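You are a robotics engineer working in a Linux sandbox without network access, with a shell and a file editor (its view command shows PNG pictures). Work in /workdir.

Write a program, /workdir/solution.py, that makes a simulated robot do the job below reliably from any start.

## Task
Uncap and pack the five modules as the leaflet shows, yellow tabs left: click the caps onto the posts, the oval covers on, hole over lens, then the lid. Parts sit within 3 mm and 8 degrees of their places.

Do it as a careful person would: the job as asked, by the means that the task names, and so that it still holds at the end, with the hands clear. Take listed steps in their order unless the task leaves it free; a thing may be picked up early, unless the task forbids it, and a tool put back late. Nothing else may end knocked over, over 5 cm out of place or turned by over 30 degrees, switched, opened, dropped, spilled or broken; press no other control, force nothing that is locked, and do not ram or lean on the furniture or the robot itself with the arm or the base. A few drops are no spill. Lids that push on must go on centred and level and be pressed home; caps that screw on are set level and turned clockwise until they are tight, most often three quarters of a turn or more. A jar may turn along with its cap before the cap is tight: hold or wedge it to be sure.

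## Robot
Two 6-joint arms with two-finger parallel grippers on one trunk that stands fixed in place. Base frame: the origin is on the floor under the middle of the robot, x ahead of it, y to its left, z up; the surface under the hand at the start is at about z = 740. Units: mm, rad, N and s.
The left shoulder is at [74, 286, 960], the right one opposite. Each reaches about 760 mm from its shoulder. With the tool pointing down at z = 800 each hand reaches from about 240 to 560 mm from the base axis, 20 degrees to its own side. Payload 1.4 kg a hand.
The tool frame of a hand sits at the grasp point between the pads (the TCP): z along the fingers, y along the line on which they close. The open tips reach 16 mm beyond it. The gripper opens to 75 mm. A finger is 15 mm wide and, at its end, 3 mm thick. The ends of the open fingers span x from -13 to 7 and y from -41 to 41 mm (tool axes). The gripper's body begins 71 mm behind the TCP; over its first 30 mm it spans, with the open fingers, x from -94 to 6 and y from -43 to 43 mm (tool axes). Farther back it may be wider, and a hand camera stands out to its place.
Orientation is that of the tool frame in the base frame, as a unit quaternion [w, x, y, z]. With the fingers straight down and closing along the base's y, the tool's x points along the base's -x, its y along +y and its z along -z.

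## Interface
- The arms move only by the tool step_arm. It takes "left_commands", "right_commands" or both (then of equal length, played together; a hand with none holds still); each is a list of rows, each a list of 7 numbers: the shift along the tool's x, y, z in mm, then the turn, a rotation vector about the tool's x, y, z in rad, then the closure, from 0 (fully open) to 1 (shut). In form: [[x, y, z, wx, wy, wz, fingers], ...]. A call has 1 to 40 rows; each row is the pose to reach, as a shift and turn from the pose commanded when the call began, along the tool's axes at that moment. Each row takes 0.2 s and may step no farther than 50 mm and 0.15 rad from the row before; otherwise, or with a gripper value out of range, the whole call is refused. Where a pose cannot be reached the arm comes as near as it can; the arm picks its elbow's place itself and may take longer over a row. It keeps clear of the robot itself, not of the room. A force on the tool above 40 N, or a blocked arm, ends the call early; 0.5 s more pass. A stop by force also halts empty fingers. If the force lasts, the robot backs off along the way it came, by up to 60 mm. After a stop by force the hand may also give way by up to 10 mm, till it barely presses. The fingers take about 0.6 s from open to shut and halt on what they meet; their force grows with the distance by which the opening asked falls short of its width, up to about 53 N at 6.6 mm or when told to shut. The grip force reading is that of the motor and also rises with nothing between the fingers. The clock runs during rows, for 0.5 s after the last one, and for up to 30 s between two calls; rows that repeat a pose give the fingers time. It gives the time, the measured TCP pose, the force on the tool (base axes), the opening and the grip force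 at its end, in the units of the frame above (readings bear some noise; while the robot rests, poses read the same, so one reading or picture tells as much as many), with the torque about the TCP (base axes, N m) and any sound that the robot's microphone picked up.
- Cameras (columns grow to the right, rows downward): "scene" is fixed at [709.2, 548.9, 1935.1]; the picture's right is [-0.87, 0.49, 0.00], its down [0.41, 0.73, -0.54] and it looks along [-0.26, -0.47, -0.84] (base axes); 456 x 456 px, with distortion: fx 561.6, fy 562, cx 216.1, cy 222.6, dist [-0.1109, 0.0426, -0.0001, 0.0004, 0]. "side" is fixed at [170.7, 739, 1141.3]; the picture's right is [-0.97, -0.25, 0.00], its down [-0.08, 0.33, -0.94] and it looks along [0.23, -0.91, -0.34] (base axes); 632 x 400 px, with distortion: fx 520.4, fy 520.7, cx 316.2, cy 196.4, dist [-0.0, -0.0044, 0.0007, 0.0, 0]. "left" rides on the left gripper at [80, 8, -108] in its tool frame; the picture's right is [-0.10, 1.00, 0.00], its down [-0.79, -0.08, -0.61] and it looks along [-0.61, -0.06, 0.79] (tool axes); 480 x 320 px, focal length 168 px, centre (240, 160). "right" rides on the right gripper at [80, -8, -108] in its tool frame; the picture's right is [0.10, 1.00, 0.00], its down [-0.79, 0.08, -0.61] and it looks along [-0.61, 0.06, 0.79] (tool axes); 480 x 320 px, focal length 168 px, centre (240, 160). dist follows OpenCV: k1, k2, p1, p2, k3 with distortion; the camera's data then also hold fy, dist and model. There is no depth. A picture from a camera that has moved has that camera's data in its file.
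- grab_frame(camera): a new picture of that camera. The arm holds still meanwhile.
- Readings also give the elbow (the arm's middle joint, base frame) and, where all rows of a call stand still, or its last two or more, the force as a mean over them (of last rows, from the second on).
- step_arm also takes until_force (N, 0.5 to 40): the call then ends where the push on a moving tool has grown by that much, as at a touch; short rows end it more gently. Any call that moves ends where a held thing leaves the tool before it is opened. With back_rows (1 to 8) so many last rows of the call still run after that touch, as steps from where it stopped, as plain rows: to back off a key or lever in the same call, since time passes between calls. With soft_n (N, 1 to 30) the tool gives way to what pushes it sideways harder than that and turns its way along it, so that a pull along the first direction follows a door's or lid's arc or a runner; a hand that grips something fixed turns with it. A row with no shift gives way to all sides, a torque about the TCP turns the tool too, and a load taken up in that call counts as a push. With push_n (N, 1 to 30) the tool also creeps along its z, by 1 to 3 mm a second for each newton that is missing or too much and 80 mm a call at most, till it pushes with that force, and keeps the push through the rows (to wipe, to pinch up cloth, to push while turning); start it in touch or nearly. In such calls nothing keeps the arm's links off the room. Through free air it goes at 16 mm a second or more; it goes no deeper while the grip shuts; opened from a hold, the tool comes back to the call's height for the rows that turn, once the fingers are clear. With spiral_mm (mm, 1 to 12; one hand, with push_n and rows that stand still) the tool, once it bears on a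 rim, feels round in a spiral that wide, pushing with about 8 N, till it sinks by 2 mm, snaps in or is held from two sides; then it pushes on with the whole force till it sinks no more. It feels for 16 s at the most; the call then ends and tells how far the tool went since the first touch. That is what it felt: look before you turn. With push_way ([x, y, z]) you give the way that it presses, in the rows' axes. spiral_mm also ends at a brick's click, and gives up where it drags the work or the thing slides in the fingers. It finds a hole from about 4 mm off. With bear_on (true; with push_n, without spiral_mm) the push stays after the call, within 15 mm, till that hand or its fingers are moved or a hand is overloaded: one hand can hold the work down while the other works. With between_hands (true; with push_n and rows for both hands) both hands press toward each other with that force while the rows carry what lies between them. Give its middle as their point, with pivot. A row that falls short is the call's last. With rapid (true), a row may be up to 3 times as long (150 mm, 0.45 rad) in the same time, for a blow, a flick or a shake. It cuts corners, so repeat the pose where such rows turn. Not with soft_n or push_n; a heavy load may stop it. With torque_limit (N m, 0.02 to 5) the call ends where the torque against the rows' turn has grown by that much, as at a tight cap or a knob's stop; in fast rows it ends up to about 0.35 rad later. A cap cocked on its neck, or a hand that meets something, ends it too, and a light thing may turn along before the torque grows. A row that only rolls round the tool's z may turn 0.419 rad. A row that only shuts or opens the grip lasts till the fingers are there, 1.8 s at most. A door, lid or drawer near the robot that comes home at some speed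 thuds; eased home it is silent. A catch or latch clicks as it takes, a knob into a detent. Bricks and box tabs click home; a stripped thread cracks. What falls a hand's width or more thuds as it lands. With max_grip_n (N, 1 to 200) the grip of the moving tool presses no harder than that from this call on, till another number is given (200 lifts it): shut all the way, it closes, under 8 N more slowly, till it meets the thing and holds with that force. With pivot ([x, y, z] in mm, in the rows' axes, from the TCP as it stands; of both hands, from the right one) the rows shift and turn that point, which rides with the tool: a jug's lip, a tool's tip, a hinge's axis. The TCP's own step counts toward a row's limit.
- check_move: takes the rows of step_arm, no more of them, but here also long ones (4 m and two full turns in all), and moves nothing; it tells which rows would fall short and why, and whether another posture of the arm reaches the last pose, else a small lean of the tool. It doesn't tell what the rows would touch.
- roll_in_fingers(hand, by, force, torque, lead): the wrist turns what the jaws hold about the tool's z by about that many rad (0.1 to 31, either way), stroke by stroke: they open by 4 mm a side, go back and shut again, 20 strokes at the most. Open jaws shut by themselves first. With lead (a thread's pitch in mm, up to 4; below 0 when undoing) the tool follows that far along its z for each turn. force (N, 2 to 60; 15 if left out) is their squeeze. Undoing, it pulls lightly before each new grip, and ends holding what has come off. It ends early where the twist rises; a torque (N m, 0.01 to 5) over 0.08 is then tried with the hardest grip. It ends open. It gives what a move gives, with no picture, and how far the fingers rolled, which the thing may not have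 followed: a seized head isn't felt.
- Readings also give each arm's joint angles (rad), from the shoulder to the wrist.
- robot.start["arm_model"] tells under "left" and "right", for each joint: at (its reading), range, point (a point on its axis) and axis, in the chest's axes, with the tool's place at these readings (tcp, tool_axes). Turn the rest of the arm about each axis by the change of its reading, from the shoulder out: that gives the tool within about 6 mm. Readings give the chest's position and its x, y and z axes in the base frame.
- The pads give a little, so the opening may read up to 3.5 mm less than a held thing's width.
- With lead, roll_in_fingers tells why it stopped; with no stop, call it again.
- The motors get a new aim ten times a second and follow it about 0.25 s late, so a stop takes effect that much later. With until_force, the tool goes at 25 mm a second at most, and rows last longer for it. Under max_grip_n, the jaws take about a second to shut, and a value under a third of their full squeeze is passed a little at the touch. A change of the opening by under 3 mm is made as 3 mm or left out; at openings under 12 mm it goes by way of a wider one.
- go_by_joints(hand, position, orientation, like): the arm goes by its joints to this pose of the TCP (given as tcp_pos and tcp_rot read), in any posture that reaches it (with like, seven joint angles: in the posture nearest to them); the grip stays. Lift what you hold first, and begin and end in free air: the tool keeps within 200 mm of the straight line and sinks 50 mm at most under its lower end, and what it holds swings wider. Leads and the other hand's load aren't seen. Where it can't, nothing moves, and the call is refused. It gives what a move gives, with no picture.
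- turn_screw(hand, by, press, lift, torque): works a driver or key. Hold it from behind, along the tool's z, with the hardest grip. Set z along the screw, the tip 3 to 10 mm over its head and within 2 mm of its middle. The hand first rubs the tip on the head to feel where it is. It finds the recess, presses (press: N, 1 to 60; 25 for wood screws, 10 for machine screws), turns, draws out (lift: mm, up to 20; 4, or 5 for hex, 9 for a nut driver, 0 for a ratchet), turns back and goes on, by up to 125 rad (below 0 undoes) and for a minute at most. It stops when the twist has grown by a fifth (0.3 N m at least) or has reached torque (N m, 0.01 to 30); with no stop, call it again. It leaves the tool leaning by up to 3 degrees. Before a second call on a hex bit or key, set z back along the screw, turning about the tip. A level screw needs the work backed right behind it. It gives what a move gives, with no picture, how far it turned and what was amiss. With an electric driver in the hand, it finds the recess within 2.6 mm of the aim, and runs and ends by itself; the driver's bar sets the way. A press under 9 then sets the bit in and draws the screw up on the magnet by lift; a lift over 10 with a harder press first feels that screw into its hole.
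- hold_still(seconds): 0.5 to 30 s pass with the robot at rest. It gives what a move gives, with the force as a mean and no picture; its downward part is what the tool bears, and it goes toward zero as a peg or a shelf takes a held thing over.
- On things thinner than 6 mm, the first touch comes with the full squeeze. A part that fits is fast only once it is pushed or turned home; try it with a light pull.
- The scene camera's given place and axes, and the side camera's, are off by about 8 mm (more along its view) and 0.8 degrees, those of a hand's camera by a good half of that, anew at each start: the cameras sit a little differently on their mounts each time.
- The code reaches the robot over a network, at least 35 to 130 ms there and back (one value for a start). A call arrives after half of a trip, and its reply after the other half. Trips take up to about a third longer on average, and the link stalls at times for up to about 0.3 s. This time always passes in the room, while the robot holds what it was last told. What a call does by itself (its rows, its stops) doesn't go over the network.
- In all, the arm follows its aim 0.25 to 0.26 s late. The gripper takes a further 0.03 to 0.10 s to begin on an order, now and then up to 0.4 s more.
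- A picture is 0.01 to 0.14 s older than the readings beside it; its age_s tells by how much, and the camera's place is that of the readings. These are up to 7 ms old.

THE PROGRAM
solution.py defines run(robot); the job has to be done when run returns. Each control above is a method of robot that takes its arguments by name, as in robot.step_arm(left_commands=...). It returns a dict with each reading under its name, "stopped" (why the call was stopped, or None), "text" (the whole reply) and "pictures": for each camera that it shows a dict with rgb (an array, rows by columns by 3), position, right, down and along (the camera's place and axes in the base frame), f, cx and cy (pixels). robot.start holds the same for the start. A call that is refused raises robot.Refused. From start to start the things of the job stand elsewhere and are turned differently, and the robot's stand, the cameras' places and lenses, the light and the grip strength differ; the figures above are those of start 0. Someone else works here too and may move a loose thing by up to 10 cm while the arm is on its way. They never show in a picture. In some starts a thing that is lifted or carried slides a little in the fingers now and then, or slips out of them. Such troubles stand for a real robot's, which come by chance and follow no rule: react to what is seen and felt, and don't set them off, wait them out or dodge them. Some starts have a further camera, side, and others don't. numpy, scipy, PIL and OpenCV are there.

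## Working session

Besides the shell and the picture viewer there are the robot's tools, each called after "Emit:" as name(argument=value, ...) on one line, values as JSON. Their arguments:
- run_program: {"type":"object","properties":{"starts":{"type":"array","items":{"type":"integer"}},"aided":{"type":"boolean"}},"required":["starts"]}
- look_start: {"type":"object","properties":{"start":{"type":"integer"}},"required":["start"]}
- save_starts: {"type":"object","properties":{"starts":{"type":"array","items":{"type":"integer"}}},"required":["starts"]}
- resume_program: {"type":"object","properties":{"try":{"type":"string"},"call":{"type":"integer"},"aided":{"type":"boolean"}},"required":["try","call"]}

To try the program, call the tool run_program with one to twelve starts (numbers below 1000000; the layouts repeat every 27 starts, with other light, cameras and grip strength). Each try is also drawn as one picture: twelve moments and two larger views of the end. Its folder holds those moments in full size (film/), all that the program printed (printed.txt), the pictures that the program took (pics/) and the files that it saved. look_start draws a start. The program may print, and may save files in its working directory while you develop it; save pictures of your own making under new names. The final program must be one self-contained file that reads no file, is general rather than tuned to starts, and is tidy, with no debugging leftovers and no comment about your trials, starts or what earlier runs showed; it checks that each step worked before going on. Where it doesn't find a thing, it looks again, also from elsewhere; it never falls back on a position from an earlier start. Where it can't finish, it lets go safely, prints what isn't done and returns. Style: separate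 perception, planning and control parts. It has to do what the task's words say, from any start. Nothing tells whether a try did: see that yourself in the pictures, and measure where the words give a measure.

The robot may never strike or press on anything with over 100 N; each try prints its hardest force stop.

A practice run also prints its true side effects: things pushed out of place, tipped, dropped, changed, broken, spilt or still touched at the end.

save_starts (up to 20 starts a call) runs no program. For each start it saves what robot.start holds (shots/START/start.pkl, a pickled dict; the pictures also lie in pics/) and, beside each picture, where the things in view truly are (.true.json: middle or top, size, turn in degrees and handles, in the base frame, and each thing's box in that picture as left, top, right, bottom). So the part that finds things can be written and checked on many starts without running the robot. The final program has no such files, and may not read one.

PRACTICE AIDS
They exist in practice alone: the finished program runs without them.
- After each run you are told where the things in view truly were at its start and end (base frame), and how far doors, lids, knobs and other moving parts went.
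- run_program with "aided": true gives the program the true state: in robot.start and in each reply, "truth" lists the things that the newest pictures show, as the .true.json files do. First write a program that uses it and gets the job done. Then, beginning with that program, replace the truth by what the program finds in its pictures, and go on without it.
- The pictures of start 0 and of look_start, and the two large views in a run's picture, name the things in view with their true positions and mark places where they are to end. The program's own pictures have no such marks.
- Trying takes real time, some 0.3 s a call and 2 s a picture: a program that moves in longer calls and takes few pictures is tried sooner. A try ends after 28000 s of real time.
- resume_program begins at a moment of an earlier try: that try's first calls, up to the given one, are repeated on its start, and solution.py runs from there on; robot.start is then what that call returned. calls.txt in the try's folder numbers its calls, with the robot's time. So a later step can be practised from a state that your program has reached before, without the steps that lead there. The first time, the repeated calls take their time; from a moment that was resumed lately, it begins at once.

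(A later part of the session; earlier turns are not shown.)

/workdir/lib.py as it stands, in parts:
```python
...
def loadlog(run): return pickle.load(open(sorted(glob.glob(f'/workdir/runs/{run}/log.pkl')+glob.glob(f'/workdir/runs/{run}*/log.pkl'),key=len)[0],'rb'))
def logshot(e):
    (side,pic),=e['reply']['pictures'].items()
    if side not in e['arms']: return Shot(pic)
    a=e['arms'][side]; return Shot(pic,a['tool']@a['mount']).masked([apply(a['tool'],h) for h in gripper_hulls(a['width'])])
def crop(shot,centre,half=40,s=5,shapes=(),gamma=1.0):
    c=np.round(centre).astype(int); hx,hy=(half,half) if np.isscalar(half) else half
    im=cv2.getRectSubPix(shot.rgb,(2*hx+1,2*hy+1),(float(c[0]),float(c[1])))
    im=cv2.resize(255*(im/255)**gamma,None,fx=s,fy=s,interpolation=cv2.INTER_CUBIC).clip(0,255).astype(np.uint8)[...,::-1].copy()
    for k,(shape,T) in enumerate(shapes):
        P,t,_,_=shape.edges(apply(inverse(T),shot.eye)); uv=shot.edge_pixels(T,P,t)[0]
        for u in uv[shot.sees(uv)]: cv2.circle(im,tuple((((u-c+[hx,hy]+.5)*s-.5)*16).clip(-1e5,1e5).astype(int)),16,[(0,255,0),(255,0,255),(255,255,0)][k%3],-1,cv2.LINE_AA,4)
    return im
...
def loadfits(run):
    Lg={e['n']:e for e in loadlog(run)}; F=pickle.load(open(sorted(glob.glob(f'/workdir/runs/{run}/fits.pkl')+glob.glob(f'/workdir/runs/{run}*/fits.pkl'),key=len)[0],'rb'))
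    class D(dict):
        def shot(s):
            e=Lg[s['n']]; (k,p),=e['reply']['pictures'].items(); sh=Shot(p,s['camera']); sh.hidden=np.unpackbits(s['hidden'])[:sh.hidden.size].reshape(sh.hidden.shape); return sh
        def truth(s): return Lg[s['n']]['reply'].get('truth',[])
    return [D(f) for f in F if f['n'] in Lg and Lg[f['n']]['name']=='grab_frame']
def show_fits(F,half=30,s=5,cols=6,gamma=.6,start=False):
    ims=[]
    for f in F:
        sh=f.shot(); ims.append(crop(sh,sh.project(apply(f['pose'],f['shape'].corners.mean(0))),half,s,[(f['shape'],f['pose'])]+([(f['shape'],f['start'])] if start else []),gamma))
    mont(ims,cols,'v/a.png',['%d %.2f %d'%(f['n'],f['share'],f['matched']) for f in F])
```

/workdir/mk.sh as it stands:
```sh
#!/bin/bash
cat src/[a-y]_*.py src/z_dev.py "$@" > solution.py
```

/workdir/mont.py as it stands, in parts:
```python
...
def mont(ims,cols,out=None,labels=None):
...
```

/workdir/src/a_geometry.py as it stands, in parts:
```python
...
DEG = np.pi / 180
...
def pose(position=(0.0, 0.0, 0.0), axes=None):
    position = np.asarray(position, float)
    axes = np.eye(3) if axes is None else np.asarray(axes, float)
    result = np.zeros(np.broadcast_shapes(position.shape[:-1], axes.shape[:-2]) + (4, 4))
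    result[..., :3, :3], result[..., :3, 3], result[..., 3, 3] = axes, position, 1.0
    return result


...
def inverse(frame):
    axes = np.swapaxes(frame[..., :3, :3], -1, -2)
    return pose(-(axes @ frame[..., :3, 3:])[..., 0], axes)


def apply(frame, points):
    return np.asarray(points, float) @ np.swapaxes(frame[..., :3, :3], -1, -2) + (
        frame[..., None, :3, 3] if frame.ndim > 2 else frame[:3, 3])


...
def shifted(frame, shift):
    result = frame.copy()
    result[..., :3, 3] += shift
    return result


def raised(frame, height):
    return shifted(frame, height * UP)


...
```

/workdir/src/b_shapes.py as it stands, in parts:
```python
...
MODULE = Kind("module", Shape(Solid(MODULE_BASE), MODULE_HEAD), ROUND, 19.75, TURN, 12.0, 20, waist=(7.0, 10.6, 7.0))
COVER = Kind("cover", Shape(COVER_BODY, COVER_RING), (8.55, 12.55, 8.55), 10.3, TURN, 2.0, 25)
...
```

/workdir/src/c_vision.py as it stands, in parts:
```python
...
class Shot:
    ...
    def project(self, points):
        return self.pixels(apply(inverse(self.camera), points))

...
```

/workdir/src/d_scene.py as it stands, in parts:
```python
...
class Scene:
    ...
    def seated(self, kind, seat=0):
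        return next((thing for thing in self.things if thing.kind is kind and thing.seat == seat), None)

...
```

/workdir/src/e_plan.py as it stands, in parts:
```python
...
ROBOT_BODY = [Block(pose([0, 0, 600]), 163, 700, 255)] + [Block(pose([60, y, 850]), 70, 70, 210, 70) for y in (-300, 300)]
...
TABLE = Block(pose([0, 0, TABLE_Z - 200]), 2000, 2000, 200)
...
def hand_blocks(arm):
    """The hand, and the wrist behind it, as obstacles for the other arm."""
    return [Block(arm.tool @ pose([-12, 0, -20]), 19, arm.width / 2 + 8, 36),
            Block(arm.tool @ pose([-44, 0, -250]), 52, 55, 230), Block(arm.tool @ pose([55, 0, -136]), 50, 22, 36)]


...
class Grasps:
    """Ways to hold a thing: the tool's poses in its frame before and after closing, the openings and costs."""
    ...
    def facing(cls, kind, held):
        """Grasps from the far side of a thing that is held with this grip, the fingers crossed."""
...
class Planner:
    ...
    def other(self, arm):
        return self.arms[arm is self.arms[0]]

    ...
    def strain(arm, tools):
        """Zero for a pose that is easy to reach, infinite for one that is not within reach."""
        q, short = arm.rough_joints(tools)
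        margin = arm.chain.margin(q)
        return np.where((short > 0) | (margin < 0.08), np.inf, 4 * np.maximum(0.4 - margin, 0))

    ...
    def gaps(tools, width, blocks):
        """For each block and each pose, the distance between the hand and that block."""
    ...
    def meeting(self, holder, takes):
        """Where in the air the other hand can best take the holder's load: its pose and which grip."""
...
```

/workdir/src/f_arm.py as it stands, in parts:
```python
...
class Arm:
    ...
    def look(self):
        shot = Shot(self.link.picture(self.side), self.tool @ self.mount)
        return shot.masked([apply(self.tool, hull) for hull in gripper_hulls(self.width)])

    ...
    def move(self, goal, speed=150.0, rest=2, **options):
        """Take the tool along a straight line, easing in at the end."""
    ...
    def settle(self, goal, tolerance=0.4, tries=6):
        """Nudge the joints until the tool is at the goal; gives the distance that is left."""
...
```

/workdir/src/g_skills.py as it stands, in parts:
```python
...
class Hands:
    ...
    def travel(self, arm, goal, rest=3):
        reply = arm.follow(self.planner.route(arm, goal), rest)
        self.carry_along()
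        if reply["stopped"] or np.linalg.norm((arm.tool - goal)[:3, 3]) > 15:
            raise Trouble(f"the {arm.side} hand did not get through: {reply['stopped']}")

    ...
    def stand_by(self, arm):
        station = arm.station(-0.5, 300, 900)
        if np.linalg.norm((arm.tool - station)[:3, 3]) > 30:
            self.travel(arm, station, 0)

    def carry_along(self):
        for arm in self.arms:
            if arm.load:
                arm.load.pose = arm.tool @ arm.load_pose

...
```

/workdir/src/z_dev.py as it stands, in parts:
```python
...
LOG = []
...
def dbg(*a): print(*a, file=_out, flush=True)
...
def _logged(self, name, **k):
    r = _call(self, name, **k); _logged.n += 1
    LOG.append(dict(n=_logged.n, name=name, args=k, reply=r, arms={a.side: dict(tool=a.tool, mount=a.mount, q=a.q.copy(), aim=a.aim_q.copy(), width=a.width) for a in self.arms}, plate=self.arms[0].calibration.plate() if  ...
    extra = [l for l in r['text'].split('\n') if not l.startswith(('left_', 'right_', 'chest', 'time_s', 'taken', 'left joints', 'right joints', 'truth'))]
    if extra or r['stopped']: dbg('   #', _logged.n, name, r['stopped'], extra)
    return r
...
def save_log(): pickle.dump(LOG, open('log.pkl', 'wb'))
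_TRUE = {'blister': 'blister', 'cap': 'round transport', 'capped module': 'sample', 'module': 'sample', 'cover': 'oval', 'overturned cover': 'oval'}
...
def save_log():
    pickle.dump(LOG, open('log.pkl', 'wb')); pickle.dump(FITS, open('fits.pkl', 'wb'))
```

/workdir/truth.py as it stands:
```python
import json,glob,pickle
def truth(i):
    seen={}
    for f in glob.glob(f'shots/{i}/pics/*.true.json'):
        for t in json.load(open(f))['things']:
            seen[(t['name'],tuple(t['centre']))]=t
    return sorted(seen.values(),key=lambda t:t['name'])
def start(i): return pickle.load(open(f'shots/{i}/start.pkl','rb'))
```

```bash
cd /workdir && tail -n +44 runs/029*/dev.txt | grep -v "plate\|in hand \["
```

```text
    150 sight cap [419.8 -19.3 762.8] yaw 180 err [-0.1  0.7  1.2] yaw 0.0 
    closed 13.6 expected 14.7
    in hand: no fit
    166 held module [385.9  -2.8 871.8] yaw -20 err [0.2 1.8 3.1] yaw -21.5 tab 0.00
  park at [ 275. -160.  740.] 1.7172720580411647 tab 0.0
    in hand: no fit
    169 held module [ 272.5 -162.1  754.6] yaw 120 err [0.6 3.  2.6] yaw 2.5 tab 0.00
    174 sight module [ 275.4 -162.6  740.1] yaw 116 err [-0.6  2.4  0.1] yaw -4.0 tab 0.10
checkpoint 174 cpu 5
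  plan left cost 1.9 final True lean 15 open 27.9 [344.47 -19.97 751.23]
    177 sight module [ 274.  -164.1  739.8] yaw 126 err [-2.   0.9 -0.2] yaw 6.4 tab 0.20
  plan left cost 1.7 final True lean 15 open 26.0 [344.47 -19.97 751.23]
    179 sight module [ 274.  -163.4  739.6] yaw 127 err [-2.   1.7 -0.4] yaw 6.8 tab 0.30
    181 sight module [ 274.2 -163.5  739.7] yaw 126 err [-1.8  1.5 -0.3] yaw 6.2 tab 0.53
    183 sight module [ 274.3 -163.8  740.1] yaw 126 err [-1.7  1.2  0. ] yaw 6.2 tab 0.77
    settled 0.5
    closed 13.2 expected 14.0
    189 held module [ 272.5 -158.5  754.3] yaw 126 err [-1.6  1.3  0.3] yaw -2.8 tab 0.77
    192 held module [345.8 -20.7 786.6] yaw -90 err [0.9 0.4 0.6] yaw -2.5 tab 0.77
    194 held module [346.7 -20.6 771.5] yaw -91 err [0.7 0.4 0.5] yaw -2.5 tab 0.77
checkpoint 201 cpu 6
    lined up 1.8
    201 lined module [343.3 -18.6 763.5] yaw -90 err [0.4 0.4 0.5] yaw -2.4 tab 0.77
    lowered [0.59 0.55 0.65] [ 1.1 -2.1  5.8] None
    push 1 None [ 1.  -1.2  7.7] [341.87 -20.54 780.28] 13.2
    push 2 None [ 0.8 -0.6  8.6] [341.76 -20.42 780.11] 13.2
    push 3 None [-0.3  0.1  9.2] [341.61 -20.34 779.74] 13.2
    push 4 None [ 1.4 -1.4 10.5] [341.59 -20.46 779.7 ] 13.2
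    seated [ 0.68  0.32 -0.23 -0.03  0.02 -0.12]
    210 sight module [344.2 -20.6 752. ] yaw -91 err [-0.7  0.4  1. ] yaw -2.4 tab 1.01
checkpoint 210 cpu 7
  plan right cost 3.3 final True lean 15 open 31.2 [344.24 -20.56 763.47]
    214 sight cover [ 404.1 -261.7  750.5] yaw 169 err [-1.9  0.3  2.7] yaw 0.3 
    216 sight cover [ 403.6 -261.2  750.7] yaw 170 err [-2.4  0.9  2.9] yaw 0.6 
    218 sight cover [ 403.7 -260.8  750.2] yaw 170 err [-2.3  1.2  2.4] yaw 0.7 
    settled 0.6
    closed 18.4 expected 19.2
    223 held cover [ 403.9 -260.5  773.5] yaw 170 err [-3.1  0.5  2.7] yaw -0.7 
    226 held cover [344.1 -19.7 797.1] yaw -91 err [-0.9  1.3  0.3] yaw -0.4 
    226 module False module [344.2 -20.6 752. ] yaw -91 err [-0.7  0.4  1. ] yaw -2.4 tab 1.01
    228 held cover [344.1 -19.9 781.9] yaw -91 err [-0.9  1.2  1.1] yaw -0.2 
    228 module False module [344.2 -20.6 752. ] yaw -91 err [-0.7  0.4  1. ] yaw -2.4 tab 1.01
checkpoint 235 cpu 8
    lined up 0.7
    235 lined cover [344.2 -20.9 774.3] yaw -92 err [-0.8  1.2  1.5] yaw -1.0 
    lowered [-0.95  0.77  0.39] [-0.5  0.2  5.4] None
    push 8 None [-0.7  0.6 11.2] [341.51 -20.64 781.01] 18.4
   # 238 step_arm None ['heard: snap']
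    push 14 snap [ 1.3  1.  16. ] [339.79 -22.63 776.31] 17.2
    seated [ 0.98 -0.81 -4.61 -0.14 -0.4   0.62]
    242 sight cover [344.2 -20.9 764. ] yaw -79 err [-0.9  1.   1.1] yaw -4.4 
checkpoint 242 cpu 8
   # 243 check_move None ['every row is in reach']
   # 244 check_move None ['every row is in reach']
   # 245 check_move None ['every row is in reach']
   # 246 check_move None ['every row is in reach']
   # 247 check_move None ['every row is in reach']
   # 248 check_move None ['every row is in reach']
   # 249 check_move None ['every row is in reach']
   # 250 check_move None ['every row is in reach']
   # 251 check_move None ['every row is in reach']
   # 252 check_move None ['every row is in reach']
   # 253 check_move None ['every row is in reach']
   # 254 check_move None ['every row is in reach']
   # 255 check_move None ['every row is in reach']
   # 256 check_move None ['every row is in reach']
   # 257 check_move None ["right hand would fall short: row 5 (row 5: the arm would meet the robot's body; short by 18.0 mm and 0.105 rad; no clear posture reaches the last pose from here; it does with the tool turned by [0.227, 0.454, -0.122] rad about the base axes)"]
   # 258 check_move None ["right hand would fall short: row 5 (row 5: the arm would meet the robot's body; short by 20.0 mm and 0.122 rad; no clear posture reaches the last pose from here; it does with the tool turned by [0.227, 0.471, -0.07] rad about the base axes)"]
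   # 259 check_move None ["right hand would fall short: row 5 (row 5: the arm would meet the robot's body; short by 19.0 mm and 0.105 rad; no clear posture reaches the last pose from here; it does with the tool turned by [0.227, 0.454, -0.122] rad about the base axes)"]
   # 260 check_move None ["right hand would fall short: row 5 (row 5: the arm would meet the robot's body; short by 4.0 mm and 0.017 rad; no clear posture reaches the last pose from here; it does with the tool turned by [-0.244, 0.105, -0.017] rad about the base axes)"]
   # 261 check_move None ["right hand would fall short: row 5 (row 5: the arm would meet the robot's body; short by 11.0 mm and 0.07 rad; no clear posture reaches the last pose from here; it does with the tool turned by [0.105, 0.227, -0.087] rad about the base axes)"]
   # 262 check_move None ["right hand would fall short: row 5 (row 5: the arm would meet the robot's body; short by 7.0 mm and 0.035 rad; no clear posture reaches the last pose from here; it does with the tool turned by [0.105, 0.227, -0.087] rad about the base axes)"]
   # 263 check_move None ["right hand would fall short: row 5 (row 5: the arm would meet the robot's body; short by 12.0 mm and 0.07 rad; no clear posture reaches the last pose from here; it does with the tool turned by [0.105, 0.209, -0.122] rad about the base axes)"]
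   # 264 check_move None ["right hand would fall short: row 5 (row 5: the arm would meet the robot's body; short by 21.0 mm and 0.122 rad; no clear posture reaches the last pose from here; it does with the tool turned by [0.227, 0.436, -0.175] rad about the base axes)"]
   # 265 check_move None ["right hand would fall short: row 5 (row 5: the arm would meet the robot's body; short by 14.0 mm and 0.087 rad; no clear posture reaches the last pose from here; it does with the tool turned by [-0.087, 0.244, -0.052] rad about the base axes)"]
   # 266 check_move None ["right hand would fall short: row 5 (row 5: the arm would meet the robot's body; short by 16.0 mm and 0.087 rad; no clear posture reaches the last pose from here; it does with the tool turned by [-0.087, 0.227, -0.087] rad about the base axes)"]
   # 267 check_move None ["right hand would fall short: row 5 (row 5: the arm would meet the robot's body; short by 21.0 mm and 0.122 rad; no clear posture reaches the last pose from here; it does with the tool turned by [0.105, 0.227, -0.035] rad about the base axes)"]
   # 268 check_move None ["right hand would fall short: row 5 (row 5: the arm would meet the robot's body; short by 17.0 mm and 0.105 rad; no clear posture reaches the last pose from here; it does with the tool turned by [0.227, 0.471, -0.052] rad about the base axes)"]
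   # 269 check_move None ["right hand would fall short: row 5 (row 5: the arm would meet the robot's body; short by 6.0 mm and 0.017 rad; no clear posture reaches the last pose from here; it does with the tool turned by [-0.244, 0.105, -0.017] rad about the base axes)"]
   # 270 check_move None ['every row is in reach']
   # 271 check_move None ['every row is in reach']
   # 272 check_move None ['every row is in reach']
   # 273 check_move None ['every row is in reach']
   # 274 check_move None ['every row is in reach']
   # 275 check_move None ['every row is in reach']
   # 276 check_move None ['every row is in reach']
   # 277 check_move None ['every row is in reach']
   # 278 check_move None ["right hand would fall short: row 5 (row 5: the arm would meet the robot's body; short by 20.0 mm and 0.105 rad; no clear posture reaches the last pose from here; it does with the tool turned by [0.227, 0.454, -0.122] rad about the base axes)"]
   # 279 check_move None ["right hand would fall short: row 5 (row 5: the arm would meet the robot's body; short by 10.0 mm and 0.035 rad; no clear posture reaches the last pose from here; it does with the tool turned by [-0.087, 0.244, 0.017] rad about the base axes)"]
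   # 280 check_move None ["right hand would fall short: row 5 (row 5: the arm would meet the robot's body; short by 17.0 mm and 0.087 rad; no clear posture reaches the last pose from here; it does with the tool turned by [-0.087, 0.227, -0.105] rad about the base axes)"]
   # 281 check_move None ["right hand would fall short: row 5 (row 5: the arm would meet the robot's body; short by 10.0 mm and 0.07 rad; no clear posture reaches the last pose from here; it does with the tool turned by [0.105, 0.227, -0.052] rad about the base axes)"]
   # 282 check_move None ["right hand would fall short: row 5 (row 5: the arm would meet the robot's body; short by 8.0 mm and 0.017 rad; no clear posture reaches the last pose from here; it does with the tool turned by [-0.105, 0.244, 0.035] rad about the base axes)"]
   # 283 check_move None ["right hand would fall short: row 5 (row 5: the arm would meet the robot's body; short by 16.0 mm and 0.105 rad; no clear posture reaches the last pose from here; it does with the tool turned by [0.227, 0.471, -0.052] rad about the base axes)"]
  plan right cost 3.0 final True lean 0 open 60.6 [344.47 -19.97 756.23]
    286 sight lid [ 202.2 -379.8  741.4] yaw 67  
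   # 287 step_arm None ["right hand out of reach, approached as far as the arm can: row 5 (row 5: the arm would meet the robot's body; short by 7.0 mm and 0.0 rad)"]
Traceback (most recent call last):
  File "solution.py", line 2058, in run
    while sc.loose(LID): job.bring(sc.loose(LID)[0], 0)
                         ~~~~~~~~~^^^^^^^^^^^^^^^^^^^^^
  File "solution.py", line 1915, in bring
    plan = self.take(thing, plan_for)
  File "solution.py", line 1750, in take
    self.move(arm, raised(thing.level @ plan.grasp.grips, height + (thing.kind.height - thing.kind.low - 10) * (height < 20)))
    ~~~~~~~~~^^^^^^^^^^^^^^^^^^^^^^^^^^^^^^^^^^^^^^^^^^^^^^^^^^^^^^^^^^^^^^^^^^^^^^^^^^^^^^^^^^^^^^^^^^^^^^^^^^^^^^^^^^^^^^^^^
  File "solution.py", line 1636, in move
    reply = arm.move(goal, speed, rest)
  File "solution.py", line 1568, in move
    return self.follow(self.joints_for(frames)[0], rest, **options)
           ~~~~~~~~~~~^^^^^^^^^^^^^^^^^^^^^^^^^^^^^^^^^^^^^^^^^^^^^
  File "solution.py", line 1547, in follow
    reply = self.send(self.spaced(aims + aims[-1:] * rest), **options)
  File "solution.py", line 1516, in send
    self.go_by_joints(self.q)
    ~~~~~~~~~~~~~~~~~^^^^^^^^
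  File "solution.py", line 1525, in go_by_joints
    self.link.call("go_by_joints", hand=self.side, position=frame[:3, 3].tolist(), orientation=[w, x, y, z])
    ~~~~~~~~~~~~~~^^^^^^^^^^^^^^^^^^^^^^^^^^^^^^^^^^^^^^^^^^^^^^^^^^^^^^^^^^^^^^^^^^^^^^^^^^^^^^^^^^^^^^^^^^
  File "solution.py", line 2006, in _logged
    r = _call(self, name, **k); _logged.n += 1
  File "solution.py", line 1388, in call
    reply = getattr(self.robot, name)(**arguments)
Refused: it found no way there; nothing moved
```

```bash
cd /workdir && cat > t.py <<'E'
from lib import *
for e in loadlog('029'):
  if 226<=e['n']<=242 or 194<=e['n']<=210:
    r=e['reply']; s='right' if e['n']>211 else 'left'; a=e['arms'][s]; print(e['n'],e['name'][:4],r.get(s+'_gripper_width'),r.get(s+'_finger_force'),r.get(s+'_force'),a['tool'][:3,3].round(1),'%.1f'%(np.arctan2(-a['tool'][0,1],a['tool'][1,1])/DEG),[(t['name'][:4],t['centre'],t.get('yaw'),t.get('tilt')) for t in r.get('truth',[]) if abs(t['centre'][1]+20)<12 and t['centre'][0]<380])
F=[f for f in loadfits('029') if f['by']=='refine' and f['n'] in(166,169,174,177,183,210,228,242,286)]
show_fits(F,24,6,5,.6)
E
python t.py
```

```text
194 grab None None None [343.2 -20.5 800.2] -0.5 [('blis', [345.0, -21.0, 756.0], -90.0, 0), ('samp', [346.0, -21.0, 781.0], -88.0, 2)]
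195 step 13.2 16.8 [0.2, 0.5, 2.0] [342.9 -20.8 793. ] -0.6 [('blis', [345.0, -21.0, 756.0], -90.0, 0), ('samp', [346.0, -22.0, 774.0], -88.0, 2)]
196 step 13.2 16.5 [-0.3, 0.6, 0.2] [340.6 -19.8 792.8] -0.7 [('blis', [345.0, -21.0, 756.0], -90.0, 0), ('samp', [343.0, -20.0, 773.0], -88.0, 2)]
197 step 13.2 16.4 [0.3, 0.9, 0.7] [340.6 -19.1 792.7] -0.4 [('blis', [345.0, -21.0, 756.0], -90.0, 0), ('samp', [343.0, -19.0, 773.0], -88.0, 2)]
198 step 13.2 16.1 [-1.0, 0.0, 1.0] [341.  -19.2 792.6] -0.4 [('blis', [345.0, -21.0, 756.0], -90.0, 0), ('samp', [344.0, -20.0, 773.0], -88.0, 2)]
199 step 13.2 16.8 [1.0, -0.2, 0.7] [343.5 -22.1 792.7] -0.6 [('blis', [345.0, -21.0, 756.0], -90.0, 0), ('samp', [347.0, -23.0, 773.0], -88.0, 3)]
200 step 13.2 16.7 [0.6, 0.4, 0.7] [341.9 -20.4 792.5] -0.4 [('blis', [345.0, -21.0, 756.0], -90.0, 0), ('samp', [344.0, -21.0, 773.0], -88.0, 2)]
201 step 13.2 16.6 [0.3, 1.4, 1.1] [340.2 -18.5 792.2] -0.4 [('blis', [345.0, -21.0, 756.0], -90.0, 0), ('samp', [343.0, -19.0, 773.0], -88.0, 1)]
202 step 13.2 16.3 [1.1, -2.1, 5.8] [341.8 -20.4 780.6] -0.7 [('blis', [345.0, -21.0, 756.0], -90.0, 0), ('samp', [345.0, -21.0, 761.0], -89.0, 1)]
203 step 13.2 16.7 [1.0, -1.2, 7.7] [341.9 -20.5 780.3] -0.7 [('blis', [345.0, -21.0, 756.0], -90.0, 0), ('samp', [345.0, -21.0, 761.0], -89.0, 0)]
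204 step 13.2 16.9 [0.8, -0.6, 8.6] [341.8 -20.4 780.1] -0.7 [('blis', [345.0, -21.0, 756.0], -90.0, 0), ('samp', [345.0, -21.0, 761.0], -89.0, 0)]
205 step 13.2 16.0 [-0.3, 0.1, 9.2] [341.6 -20.3 779.7] -0.8 [('blis', [345.0, -21.0, 756.0], -90.0, 0), ('samp', [345.0, -21.0, 761.0], -89.0, 0)]
206 step 13.2 16.8 [1.4, -1.4, 10.5] [341.6 -20.5 779.7] -0.8 [('blis', [345.0, -21.0, 756.0], -90.0, 0), ('samp', [345.0, -21.0, 761.0], -89.0, 0)]
207 step 13.2 16.4 [0.6, 0.4, 2.1] [341.6 -20.4 779.7] -0.8 [('blis', [345.0, -21.0, 756.0], -90.0, 0), ('samp', [345.0, -21.0, 761.0], -89.0, 0)]
208 step 22.0 0.1 [0.7, -0.2, 0.6] [341.6 -20.4 779.7] -0.8 [('blis', [345.0, -21.0, 756.0], -90.0, 0), ('samp', [345.0, -21.0, 761.0], -89.0, 0)]
209 step 22.0 0.0 [-0.2, 1.3, -2.7] [339.  -17.5 810.7] -0.8 [('blis', [345.0, -21.0, 756.0], -90.0, 0), ('samp', [345.0, -21.0, 761.0], -89.0, 0)]
210 grab None None None [339.  -17.6 810.7] -0.8 [('blis', [345.0, -21.0, 756.0], -90.0, 0), ('samp', [345.0, -21.0, 761.0], -89.0, 0)]
226 grab None None None [340.5 -20.2 815.9] 13.1 [('blis', [345.0, -21.0, 756.0], -90.0, 0), ('samp', [345.0, -21.0, 761.0], -89.0, 0), ('oval', [345.0, -21.0, 802.0], -91.0, 1)]
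227 step 18.4 23.1 [-0.3, 0.6, 1.8] [341.5 -20.4 800.8] 13.0 [('blis', [345.0, -21.0, 756.0], -90.0, 0), ('samp', [345.0, -21.0, 761.0], -89.0, 0), ('oval', [345.0, -21.0, 786.0], -91.0, 1)]
228 grab None None None [341.4 -20.4 800.8] 13.0 [('blis', [345.0, -21.0, 756.0], -90.0, 0), ('samp', [345.0, -21.0, 761.0], -89.0, 0), ('oval', [345.0, -21.0, 786.0], -91.0, 1)]
229 step 18.4 22.6 [0.2, 0.8, 2.3] [341.4 -20.6 794.6] 13.0 [('blis', [345.0, -21.0, 756.0], -90.0, 0), ('samp', [345.0, -21.0, 761.0], -89.0, 0), ('oval', [345.0, -21.0, 780.0], -91.0, 1)]
230 step 18.4 22.9 [-1.2, 0.1, 1.4] [342.4 -21.5 794.6] 12.9 [('blis', [345.0, -21.0, 756.0], -90.0, 0), ('samp', [345.0, -21.0, 761.0], -89.0, 0), ('oval', [346.0, -22.0, 780.0], -91.0, 1)]
231 step 18.4 22.6 [0.7, -0.2, 0.9] [341.9 -21.9 793.5] 13.2 [('blis', [345.0, -21.0, 756.0], -90.0, 0), ('samp', [345.0, -21.0, 761.0], -89.0, 0), ('oval', [345.0, -22.0, 778.0], -90.0, 1)]
232 step 18.4 22.9 [0.0, 0.5, 1.6] [341.7 -21.2 793.5] 12.3 [('blis', [345.0, -21.0, 756.0], -90.0, 0), ('samp', [345.0, -21.0, 761.0], -89.0, 0), ('oval', [345.0, -21.0, 778.0], -92.0, 1)]
233 step 18.4 22.8 [0.2, -0.3, 1.1] [341.7 -21.2 793.5] 12.3 [('blis', [345.0, -21.0, 756.0], -90.0, 0), ('samp', [345.0, -21.0, 761.0], -89.0, 0), ('oval', [345.0, -21.0, 778.0], -91.0, 1)]
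234 step 18.4 22.9 [0.3, -0.1, 1.4] [341.6 -21.3 793.4] 12.3 [('blis', [345.0, -21.0, 756.0], -90.0, 0), ('samp', [345.0, -21.0, 761.0], -89.0, 0), ('oval', [345.0, -22.0, 778.0], -91.0, 1)]
235 step 18.4 22.6 [-0.1, 0.7, 1.4] [341.5 -21.4 793.4] 12.3 [('blis', [345.0, -21.0, 756.0], -90.0, 0), ('samp', [345.0, -21.0, 761.0], -89.0, 0), ('oval', [345.0, -22.0, 778.0], -91.0, 1)]
236 step 18.4 22.5 [-0.5, 0.2, 5.4] [342.4 -20.3 782.9] 12.8 [('blis', [345.0, -20.0, 756.0], -90.0, 0), ('samp', [345.0, -20.0, 761.0], -90.0, 0), ('oval', [346.0, -20.0, 768.0], -91.0, 1)]
237 step 18.4 22.8 [-0.7, 0.6, 11.2] [341.5 -20.6 781. ] 13.3 [('blis', [345.0, -20.0, 755.0], -90.0, 0), ('samp', [346.0, -20.0, 761.0], -89.0, 0), ('oval', [346.0, -20.0, 768.0], -90.0, 0)]
238 step 17.2 22.2 [1.3, 1.0, 16.0] [339.8 -22.6 776.3] 13.5 [('blis', [345.0, -20.0, 755.0], -90.0, 0), ('samp', [345.0, -22.0, 760.0], -83.0, 1), ('oval', [345.0, -22.0, 767.0], -75.0, 1)]
239 step 17.2 22.8 [-0.2, -0.8, 5.1] [340.8 -22.1 777.9] 13.5 [('blis', [345.0, -20.0, 755.0], -90.0, 0), ('samp', [345.0, -22.0, 761.0], -83.0, 1), ('oval', [345.0, -22.0, 767.0], -75.0, 1)]
240 step 26.0 0.0 [-0.5, 0.8, 1.3] [341.  -22.  778.3] 13.5 [('blis', [345.0, -20.0, 756.0], -90.0, 0), ('samp', [345.0, -22.0, 761.0], -83.0, 0), ('oval', [345.0, -22.0, 768.0], -75.0, 0)]
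241 step 26.0 0.0 [0.0, -1.2, -2.8] [340.5 -22.6 812.4] 13.6 [('blis', [345.0, -20.0, 756.0], -90.0, 0), ('samp', [345.0, -22.0, 761.0], -83.0, 0), ('oval', [345.0, -22.0, 768.0], -75.0, 0)]
242 grab None None None [340.5 -22.6 812.3] 13.6 [('blis', [345.0, -20.0, 756.0], -90.0, 0), ('samp', [345.0, -22.0, 761.0], -83.0, 0), ('oval', [345.0, -22.0, 768.0], -75.0, 0)]
```

View /workdir/v/a.png

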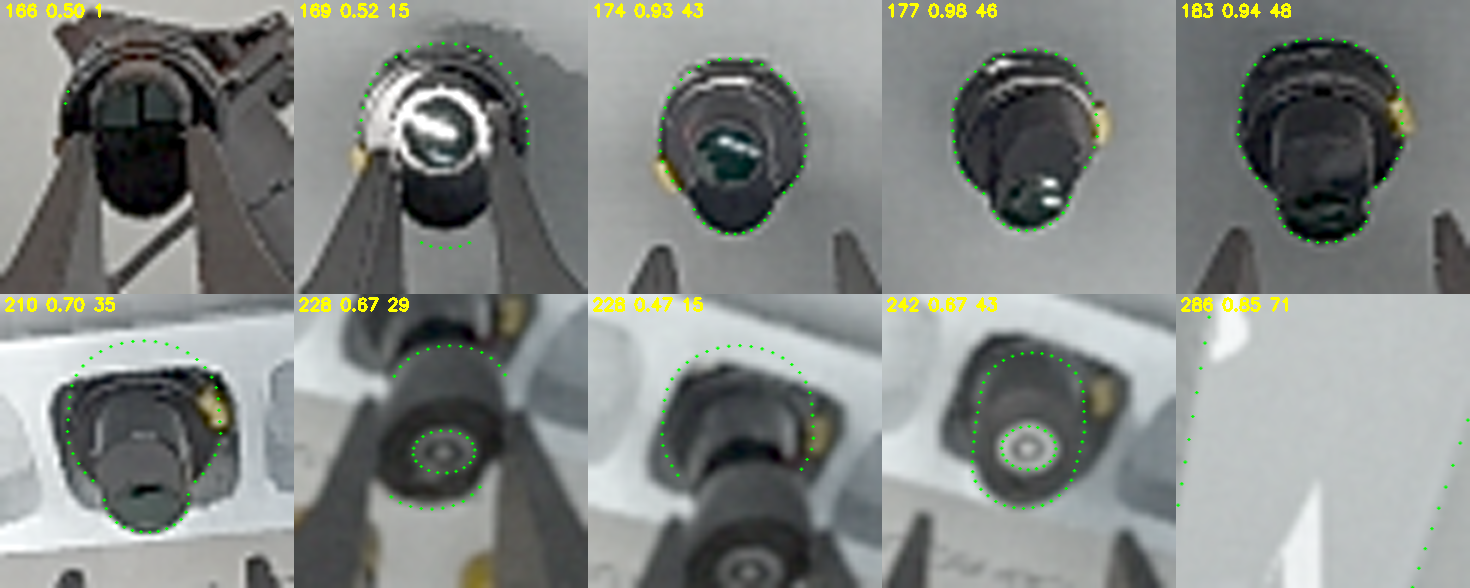

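```bash
cd /workdir && cat > t.py <<'E'
from lib import *
import sys
L=loadlog(sys.argv[1]); s=sys.argv[2]; lo,hi=map(int,sys.argv[3:5]); q=None
for e,nx in zip(L[:-1],L[1:]):
    if e['name']=='step_arm' and s+'_commands' in e['args']:
        r=e['reply']; a=e['arms'][s]
        if lo<=e['n']<=hi: print(e['n'],len(e['args'][s+'_commands']),a['tool'][:3,3].round(1),'dq',((a['q']-q)*1000).round(1),'daim',((nx['arms'][s]['aim']-a['aim'])*1000).round(1),'ahead',((nx['arms'][s]['aim']-a['q'])*1000).round())
        q=a['q']
E
cp t.py jl.py; python jl.py 029 left 193 202;python jl.py 029 right 229 236; python - <<'E'
from lib import *
j,_=pickle.load(open('runs/029_start24/ck201.pkl','rb')) if 0 else (None,None)
E
```

```text
193 7 [343.2 -20.5 800.2] dq [ 10.2  22.1  32.  -63.   14.3   2. ] daim [ 18.2  24.6  32.3 -61.4  14.1  -0.1] ahead [  6.  25.  16. -21.  13.  10.]
195 5 [342.9 -20.8 793. ] dq [  1.7  12.2  11.7 -26.3   0.1  -2. ] daim [  1.6  10.9   9.6 -22.3  -1.5   0. ] ahead [  6.  24.  14. -16.  11.  12.]
196 2 [340.6 -19.8 792.8] dq [-0.2 -0.6  0.4 12.6 -9.9 -0.1] daim [  0.   -7.   -4.9  46.7 -34.9  -1.3] ahead [  6.  18.   9.  18. -14.  11.]
197 2 [340.6 -19.1 792.7] dq [-0.  -0.   0.2  2.2  7.   6. ] daim [-0.1 -0.6  0.  -4.6 37.6 14.2] ahead [ 6. 17.  9. 11. 17. 19.]
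198 2 [341.  -19.2 792.6] dq [-0.1  0.7  0.2 -5.2  1.1 -2. ] daim [ -0.   -0.    0.  -42.4  -5.4 -39.2] ahead [  6.  16.   8. -26.  10. -18.]
199 2 [343.5 -22.1 792.7] dq [ -0.   -0.1   0.9 -17.9   0.   -3.9] daim [-0.1  0.   0.  -2.5  0.   6.9] ahead [  6.  16.   8. -11.  10.  -7.]
200 2 [341.9 -20.4 792.5] dq [-0.   0.1  0.4 13.3  0.   7. ] daim [-0.   0.   0.  46.7  0.  29.5] ahead [ 6. 16.  7. 22. 10. 15.]
201 2 [340.2 -18.5 792.2] dq [ 0.5 -0.1  0.6  9.5 -0.2 -0. ] daim [-0.   0.   0.   3.5  0.  -3.9] ahead [ 5. 16.  7. 16. 11. 11.]
202 11 [341.8 -20.4 780.6] dq [  0.4  28.1   5.1 -42.   -0.1  -7. ] daim [  0.   36.4  19.4 -87.1   0.  -28. ] ahead [  5.  25.  21. -29.  11. -10.]
229 5 [341.4 -20.6 794.6] dq [ -0.1  14.2   7.4 -20.8   0.1  -0. ] daim [ -0.   14.5   6.3 -19.8   0.6   1.4] ahead [ -7.  24.  18. -28. -13.  -8.]
230 2 [342.4 -21.5 794.6] dq [-0.3 -0.7 -0.5  1.9  8.1 -0. ] daim [ 1.7 -6.8 -8.8 11.8 32.5 -8. ] ahead [ -5.  18.  10. -19.  12. -16.]
231 2 [341.9 -21.9 793.5] dq [ 0.8  3.6  0.7 -1.7 -3.3 -5. ] daim [  0.    9.1  -0.5   1.9 -36.2   7.9] ahead [ -6.  23.   8. -15. -21.  -3.]
232 2 [341.7 -21.2 793.5] dq [-0.6 -0.3 -0.3 -0.1  0.2 21. ] daim [ 0.6 -6.4  0.   0.   7.8 34.7] ahead [ -5.  17.   9. -15. -13.  10.]
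233 2 [341.7 -21.2 793.5] dq [ 0.4 -0.1  0.1  0.2 -0.2 -4. ] daim [  0.   -0.3   0.    0.    0.2 -28.4] ahead [ -5.  17.   9. -15. -13. -14.]
234 2 [341.6 -21.3 793.4] dq [-0.1 -0.1  0.6 -0.3  0.1  0. ] daim [ 0.  -0.1  0.   0.   0.  -2. ] ahead [ -5.  17.   8. -15. -13. -16.]
235 2 [341.5 -21.4 793.4] dq [ 0.   0.1  0.2  0.1  0.  -0. ] daim [ 0.  -0.1  0.   0.   0.  -0.6] ahead [ -5.  17.   8. -15. -13. -17.]
236 10 [342.4 -20.3 782.9] dq [ -1.4  24.7  11.2 -41.7  -5.3  -9. ] daim [ -2.   33.1  17.8 -55.7  -7.3  -6.9] ahead [ -6.  25.  14. -29. -15. -15.]
```

```bash
cd /workdir && ls runs/029*/*.pkl && cat > e16.py <<'E'
import traceback
def run(robot):
    job, v = pickle.load(open('/workdir/runs/029_start24/ck%d.pkl' % CK, 'rb')); job.link.robot = robot; _logged.n = CK
    arm = job.left if v['arm'] == 'left' else job.right; goal = v['goal']; entry = job.ENTRY[arm.load.kind]
    name = _TRUE[arm.load.kind.name]
    def true():
        T = [t for t in LOG[-1]['reply'].get('truth', []) if np.hypot(*(np.array(t['centre']) - goal[:3, 3])[:2]) < 15]
        return [(t['name'][:4], t['centre'], t['yaw'], t['tilt']) for t in T if not t['name'].startswith('bl')]
    try:
        for off in [(1.5, 0), (-1.5, 0), (0, 1.5), (0, -1.5), (2.5, 0), (-2.5, 0), (0, 2.5), (0, -2.5), (4, 0), (-4, 0), (0, 4), (0, -4)]:
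            G = shifted(goal, [*off, 0]) @ inverse(arm.load_pose)
            job.move(arm, raised(G, entry + 3), 30); arm.settle(raised(G, entry + 2), 0.5, 4); job.carry_along()
            a = (arm.load.pose - goal)[:3, 3]; t0 = true()
            r = job.move(arm, raised(G, -1), 12)
            dbg(off, 'lined', a, '-> ', (arm.load.pose - goal)[:3, 3], arm.force, arm.width, r.get('heard'), '\n      ', t0, true())
            job.move(arm, raised(arm.tool, entry + 4 - (arm.load.pose - goal)[2, 3]), 30)
    except Exception:
        dbg(traceback.format_exc())
    finally:
        save_log()
E
echo "CK = 235" > ck.py; ./mk.sh e16.py ck.py
```

```text
runs/029_start24/ck143.pkl
runs/029_start24/ck174.pkl
runs/029_start24/ck201.pkl
runs/029_start24/ck210.pkl
runs/029_start24/ck235.pkl
runs/029_start24/ck242.pkl
runs/029_start24/fits.pkl
runs/029_start24/log.pkl
```

Emit:
resume_program(try="029_start24", call=235, aided=true)

```text
start 24: the program ran to its end; ended at 543 s after 71 calls; force stops 0; side effects: strip cover is still touched; strip module does not stay where it was left; picture: runs/030_start24/film.png
truly, at the start (base frame, mm): blister strip middle [310.0, -299.0, 746.0], turned -86.0 degrees; sample module middle [412.0, 304.0, 758.0], turned -71.0 degrees; sample module middle [379.0, 205.0, 758.0], turned -166.0 degrees; sample module middle [338.0, 271.0, 758.0], turned 4.0 degrees; sample module middle [295.0, 338.0, 758.0], turned -126.0 degrees; sample module middle [261.0, 236.0, 758.0], turned 54.0 degrees; round transport cap middle [412.0, 304.0, 765.0], turned -71.0 degrees; oval face cover middle [406.0, -262.0, 753.0], turned 169.0 degrees; round transport cap middle [379.0, 205.0, 765.0], turned -166.0 degrees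; oval face cover middle [461.0, -327.0, 753.0], turned 99.0 degrees; round transport cap middle [338.0, 271.0, 765.0], turned 4.0 degrees; oval face cover middle [616.0, -304.0, 745.0], turned 54.0 degrees; round transport cap middle [295.0, 338.0, 765.0], turned -126.0 degrees; oval face cover middle [477.0, -455.0, 745.0], turned 40.0 degrees; round transport cap middle [261.0, 236.0, 765.0], turned 54.0 degrees; oval face cover middle [475.0, -400.0, 753.0], turned 17.0 degrees
truly, at the end (base frame, mm): blister strip middle [344.0, -21.0, 756.0], turned -90.0 degrees; sample module middle [412.0, 304.0, 758.0], turned -71.0 degrees; sample module middle [379.0, 205.0, 758.0], turned -166.0 degrees; sample module middle [338.0, 271.0, 758.0], turned 4.0 degrees; sample module middle [295.0, 338.0, 758.0], turned -126.0 degrees; sample module middle [342.0, -23.0, 764.0], turned -79.0 degrees; round transport cap middle [412.0, 304.0, 765.0], turned -71.0 degrees; oval face cover middle [344.0, -24.0, 780.0], turned -76.0 degrees; round transport cap middle [379.0, 205.0, 765.0], turned -166.0 degrees; oval face cover middle [461.0, -327.0, 753.0], turned 99.0 degrees; round transport cap middle [338.0, 271.0, 765.0], turned 4.0 degrees; oval face cover middle [616.0, -304.0, 745.0], turned 54.0 degrees; round transport cap middle [295.0, 338.0, 765.0], turned -126.0 degrees; oval face cover middle [477.0, -455.0, 745.0], turned 40.0 degrees; round transport cap middle [420.0, -20.0, 767.0], turned -136.0 degrees; oval face cover middle [475.0, -400.0, 753.0], turned 17.0 degrees
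```

```bash
cd /workdir && cat runs/030*/dev.txt
```

```text
(1.5, 0) lined [ 1.72  0.36 11.8 ] ->  [5.31 3.54 2.99] [-0.2 -1.3  4. ] 17.2 None 
       [('samp', [345.0, -21.0, 761.0], -89.0, 0), ('oval', [346.0, -21.0, 779.0], -90.0, 1)] [('samp', [347.0, -19.0, 761.0], -74.0, 1), ('oval', [350.0, -18.0, 771.0], -75.0, 25)]
(-1.5, 0) lined [-1.57 -0.25 11.76] ->  [1.66 2.22 3.3 ] [-0.6 -0.4  3.7] 17.2 None 
       [('samp', [341.0, -22.0, 764.0], -82.0, 10), ('oval', [343.0, -22.0, 779.0], -75.0, 26)] [('samp', [343.0, -20.0, 761.0], -77.0, 1), ('oval', [346.0, -19.0, 771.0], -75.0, 25)]
(0, 1.5) lined [ 0.33  1.3  11.99] ->  [2.73 3.22 2.72] [0.4 0.4 5.4] 17.2 None 
       [('samp', [342.0, -21.0, 763.0], -77.0, 6), ('oval', [344.0, -21.0, 779.0], -75.0, 26)] [('samp', [344.0, -19.0, 761.0], -75.0, 1), ('oval', [347.0, -18.0, 771.0], -75.0, 25)]
(0, -1.5) lined [ 0.06 -1.63 11.85] ->  [2.67 1.33 3.34] [ 0.7 -0.7  3.4] 17.2 None 
       [('samp', [342.0, -22.0, 763.0], -80.0, 8), ('oval', [344.0, -23.0, 780.0], -75.0, 26)] [('samp', [344.0, -21.0, 761.0], -78.0, 1), ('oval', [347.0, -20.0, 771.0], -76.0, 25)]
(2.5, 0) lined [ 2.28  0.01 11.09] ->  [3.66 1.04 3.25] [-0.3  0.4  4.5] 17.2 None 
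       [('samp', [343.0, -21.0, 761.0], -76.0, 0), ('oval', [346.0, -21.0, 778.0], -75.0, 26)] [('samp', [344.0, -21.0, 761.0], -76.0, 1), ('oval', [347.0, -20.0, 771.0], -76.0, 26)]
(-2.5, 0) lined [-2.87 -0.16 11.85] ->  [0.96 3.18 2.93] [ 0.2 -2.   3.9] 17.2 None 
       [('samp', [340.0, -22.0, 765.0], -78.0, 16), ('oval', [342.0, -22.0, 779.0], -75.0, 26)] [('samp', [343.0, -19.0, 761.0], -74.0, 1), ('oval', [345.0, -19.0, 771.0], -75.0, 25)]
(0, 2.5) lined [ 0.01  2.69 11.43] ->  [1.28 3.78 2.69] [-0.6 -1.8  5.1] 17.2 None 
       [('samp', [341.0, -19.0, 764.0], -75.0, 10), ('oval', [344.0, -18.0, 779.0], -75.0, 26)] [('samp', [343.0, -18.0, 761.0], -72.0, 1), ('oval', [346.0, -18.0, 771.0], -75.0, 25)]
(0, -2.5) lined [ 0.27 -2.3  11.04] ->  [ 1.74 -0.11  3.26] [0.3 0.  3.9] 17.2 None 
       [('samp', [342.0, -23.0, 763.0], -81.0, 9), ('oval', [344.0, -24.0, 779.0], -76.0, 26)] [('samp', [343.0, -22.0, 761.0], -79.0, 1), ('oval', [346.0, -21.0, 771.0], -76.0, 25)]
(4, 0) lined [ 4.18  0.27 11.15] ->  [4.91 0.19 3.77] [-1.9 -1.3  6. ] 17.2 None 
       [('samp', [343.0, -22.0, 761.0], -79.0, 0), ('oval', [348.0, -21.0, 779.0], -75.0, 26)] [('samp', [343.0, -22.0, 761.0], -79.0, 1), ('oval', [348.0, -21.0, 772.0], -75.0, 25)]
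(-4, 0) lined [-3.94  0.08 11.71] ->  [0.24 4.42 3.56] [ 0.7 -1.   4.1] 17.2 None 
       [('samp', [339.0, -22.0, 765.0], -78.0, 18), ('oval', [341.0, -22.0, 779.0], -75.0, 25)] [('samp', [343.0, -18.0, 761.0], -72.0, 1), ('oval', [345.0, -18.0, 771.0], -75.0, 25)]
(0, 4) lined [-0.06  4.02 11.86] ->  [1.6  4.71 2.9 ] [ 0.4 -2.4  5. ] 17.2 None 
       [('samp', [342.0, -18.0, 764.0], -76.0, 11), ('oval', [344.0, -17.0, 779.0], -76.0, 26)] [('samp', [343.0, -18.0, 761.0], -75.0, 1), ('oval', [346.0, -17.0, 771.0], -76.0, 26)]
(0, -4) lined [ 0.14 -3.64 11.89] ->  [1.94 0.04 3.21] [ 0.  -0.9  4. ] 17.2 None 
       [('samp', [342.0, -23.0, 764.0], -85.0, 12), ('oval', [344.0, -24.0, 779.0], -76.0, 26)] [('samp', [343.0, -22.0, 761.0], -83.0, 0), ('oval', [346.0, -21.0, 772.0], -76.0, 25)]
```

```bash
cd /workdir
cat > e17.py <<'E'
import traceback
def run(robot):
    job, v = pickle.load(open('/workdir/runs/029_start24/ck235.pkl', 'rb')); job.link.robot = robot; _logged.n = 235
    L, R = job.left, job.right
    def closeups(arm, target, dirs, dist):
        for want in dirs:
            want = np.array(want, float) / np.linalg.norm(want)
            rng = np.random.default_rng(0)
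            A = Rotation.random(40000, random_state=1).as_matrix()
            cam = A @ arm.mount[:3, :3]
            ok = (cam[:, :, 2] @ want > 0.75)
            T = pose(target - dist * want - A[ok] @ arm.mount[:3, 3], A[ok])
            loc = (target - T[:, :3, 3])[:, None] @ T[:, :3, :3]
            c = job.planner.strain(arm, T) + 3 * (1 - cam[ok][:, :, 2] @ want); T = T[np.isfinite(c)]; c = c[np.isfinite(c)]
            blocks = job.scene.blocks() + [TABLE] + ROBOT_BODY + hand_blocks(job.planner.other(arm))
            c[job.planner.gaps(T, arm.width, blocks).min(0) < 12] = np.inf
            if not len(c) or not np.isfinite(c.min()): dbg('none', want); continue
            job.travel(arm, T[c.argmin()]); arm.look(); dbg(_logged.n, want, c.min())
    try:
        job.move(R, raised(R.tool, 40)); 
        place, g = job.planner.meeting(R, Grasps.facing(COVER, inverse(R.load_pose)))
        job.travel(R, place @ inverse(R.load_pose)); R.look()
        P = R.load.pose; L.closure = 0
        closeups(L, apply(P, [0, 0, 2]), [P[:3, 2], P[:3, 2] + .4 * P[:3, 1], P[:3, 2] - .4 * P[:3, 1]], 50)
        job.stand_by(L); job.stand_by(R)
        m = job.scene.seated(MODULE, 2)
        closeups(L, m.place + [0, 0, 16], [(0, -1, -.5), (0, -1, -.9), (-.3, -1, -.6), (1, 0, -.7), (0, 0, -1)], 75)
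    except Exception:
        dbg(traceback.format_exc())
    finally:
        save_log()
E
./mk.sh e17.py
```

```text
(no output)
```

Emit:
resume_program(try="029_start24", call=235, aided=true)

```text
start 24: the program ran to its end; ended at 457 s after 6 calls; force stops 0; side effects: strip cover is still touched; picture: runs/031_start24/film.png
truly, at the start (base frame, mm): blister strip middle [310.0, -299.0, 746.0], turned -86.0 degrees; sample module middle [412.0, 304.0, 758.0], turned -71.0 degrees; sample module middle [379.0, 205.0, 758.0], turned -166.0 degrees; sample module middle [338.0, 271.0, 758.0], turned 4.0 degrees; sample module middle [295.0, 338.0, 758.0], turned -126.0 degrees; sample module middle [261.0, 236.0, 758.0], turned 54.0 degrees; round transport cap middle [412.0, 304.0, 765.0], turned -71.0 degrees; oval face cover middle [406.0, -262.0, 753.0], turned 169.0 degrees; round transport cap middle [379.0, 205.0, 765.0], turned -166.0 degrees; oval face cover middle [461.0, -327.0, 753.0], turned 99.0 degrees; round transport cap middle [338.0, 271.0, 765.0], turned 4.0 degrees; oval face cover middle [616.0, -304.0, 745.0], turned 54.0 degrees; round transport cap middle [295.0, 338.0, 765.0], turned -126.0 degrees; oval face cover middle [477.0, -455.0, 745.0], turned 40.0 degrees; round transport cap middle [261.0, 236.0, 765.0], turned 54.0 degrees; oval face cover middle [475.0, -400.0, 753.0], turned 17.0 degrees
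truly, at the end (base frame, mm): blister strip middle [345.0, -21.0, 756.0], turned -90.0 degrees; sample module middle [412.0, 304.0, 758.0], turned -71.0 degrees; sample module middle [379.0, 205.0, 758.0], turned -166.0 degrees; sample module middle [338.0, 271.0, 758.0], turned 4.0 degrees; sample module middle [295.0, 338.0, 758.0], turned -126.0 degrees; sample module middle [345.0, -21.0, 761.0], turned -89.0 degrees; round transport cap middle [412.0, 304.0, 765.0], turned -71.0 degrees; oval face cover middle [350.0, -27.0, 858.0], turned -143.0 degrees; round transport cap middle [379.0, 205.0, 765.0], turned -166.0 degrees; oval face cover middle [461.0, -327.0, 753.0], turned 99.0 degrees; round transport cap middle [338.0, 271.0, 765.0], turned 4.0 degrees; oval face cover middle [616.0, -304.0, 745.0], turned 54.0 degrees; round transport cap middle [295.0, 338.0, 765.0], turned -126.0 degrees; oval face cover middle [477.0, -455.0, 745.0], turned 40.0 degrees; round transport cap middle [420.0, -20.0, 767.0], turned -136.0 degrees; oval face cover middle [475.0, -400.0, 753.0], turned 17.0 degrees
```

```bash
cd /workdir && cat runs/031*/dev.txt; cat > t.py <<'E'
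from lib import *
ims=[]
for e in loadlog('031'):
    if e['name']=='grab_frame' and e['args']['camera']=='left':
        sh=logshot(e); T=[t for t in e['reply']['truth'] if t['name'].startswith(('oval','samp'))]
        t=min(T,key=lambda t:np.linalg.norm(sh.eye-t['centre'])); print(e['n'],t['name'],t['centre'],np.linalg.norm(sh.eye-t['centre']))
        ims.append(crop(sh,sh.project(np.array(t['centre'])),60,3,[],.5))
mont(ims,4,'v/a.png')
E
python t.py
```

```text
Traceback (most recent call last):
  File "solution.py", line 2071, in run
    closeups(L, apply(P, [0, 0, 2]), [P[:3, 2], P[:3, 2] + .4 * P[:3, 1], P[:3, 2] - .4 * P[:3, 1]], 50)
    ~~~~~~~~^^^^^^^^^^^^^^^^^^^^^^^^^^^^^^^^^^^^^^^^^^^^^^^^^^^^^^^^^^^^^^^^^^^^^^^^^^^^^^^^^^^^^^^^^^^^
  File "solution.py", line 2065, in closeups
    job.travel(arm, T[c.argmin()]); arm.look(); dbg(_logged.n, want, c.min())
    ~~~~~~~~~~^^^^^^^^^^^^^^^^^^^^
  File "solution.py", line 1633, in travel
    raise Trouble(f"the {arm.side} hand did not get through: {reply['stopped']}")
sol.Trouble: the left hand did not get through: None
Traceback (most recent call last):
  File "/workdir/t.py", line 8, in <module>
    mont(ims,4,'v/a.png')
    ~~~~^^^^^^^^^^^^^^^^^
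  File "/workdir/mont.py", line 3, in mont
    h=max(i.shape[0] for i in ims); w=max(i.shape[1] for i in ims)
ValueError: max() iterable argument is empty
```

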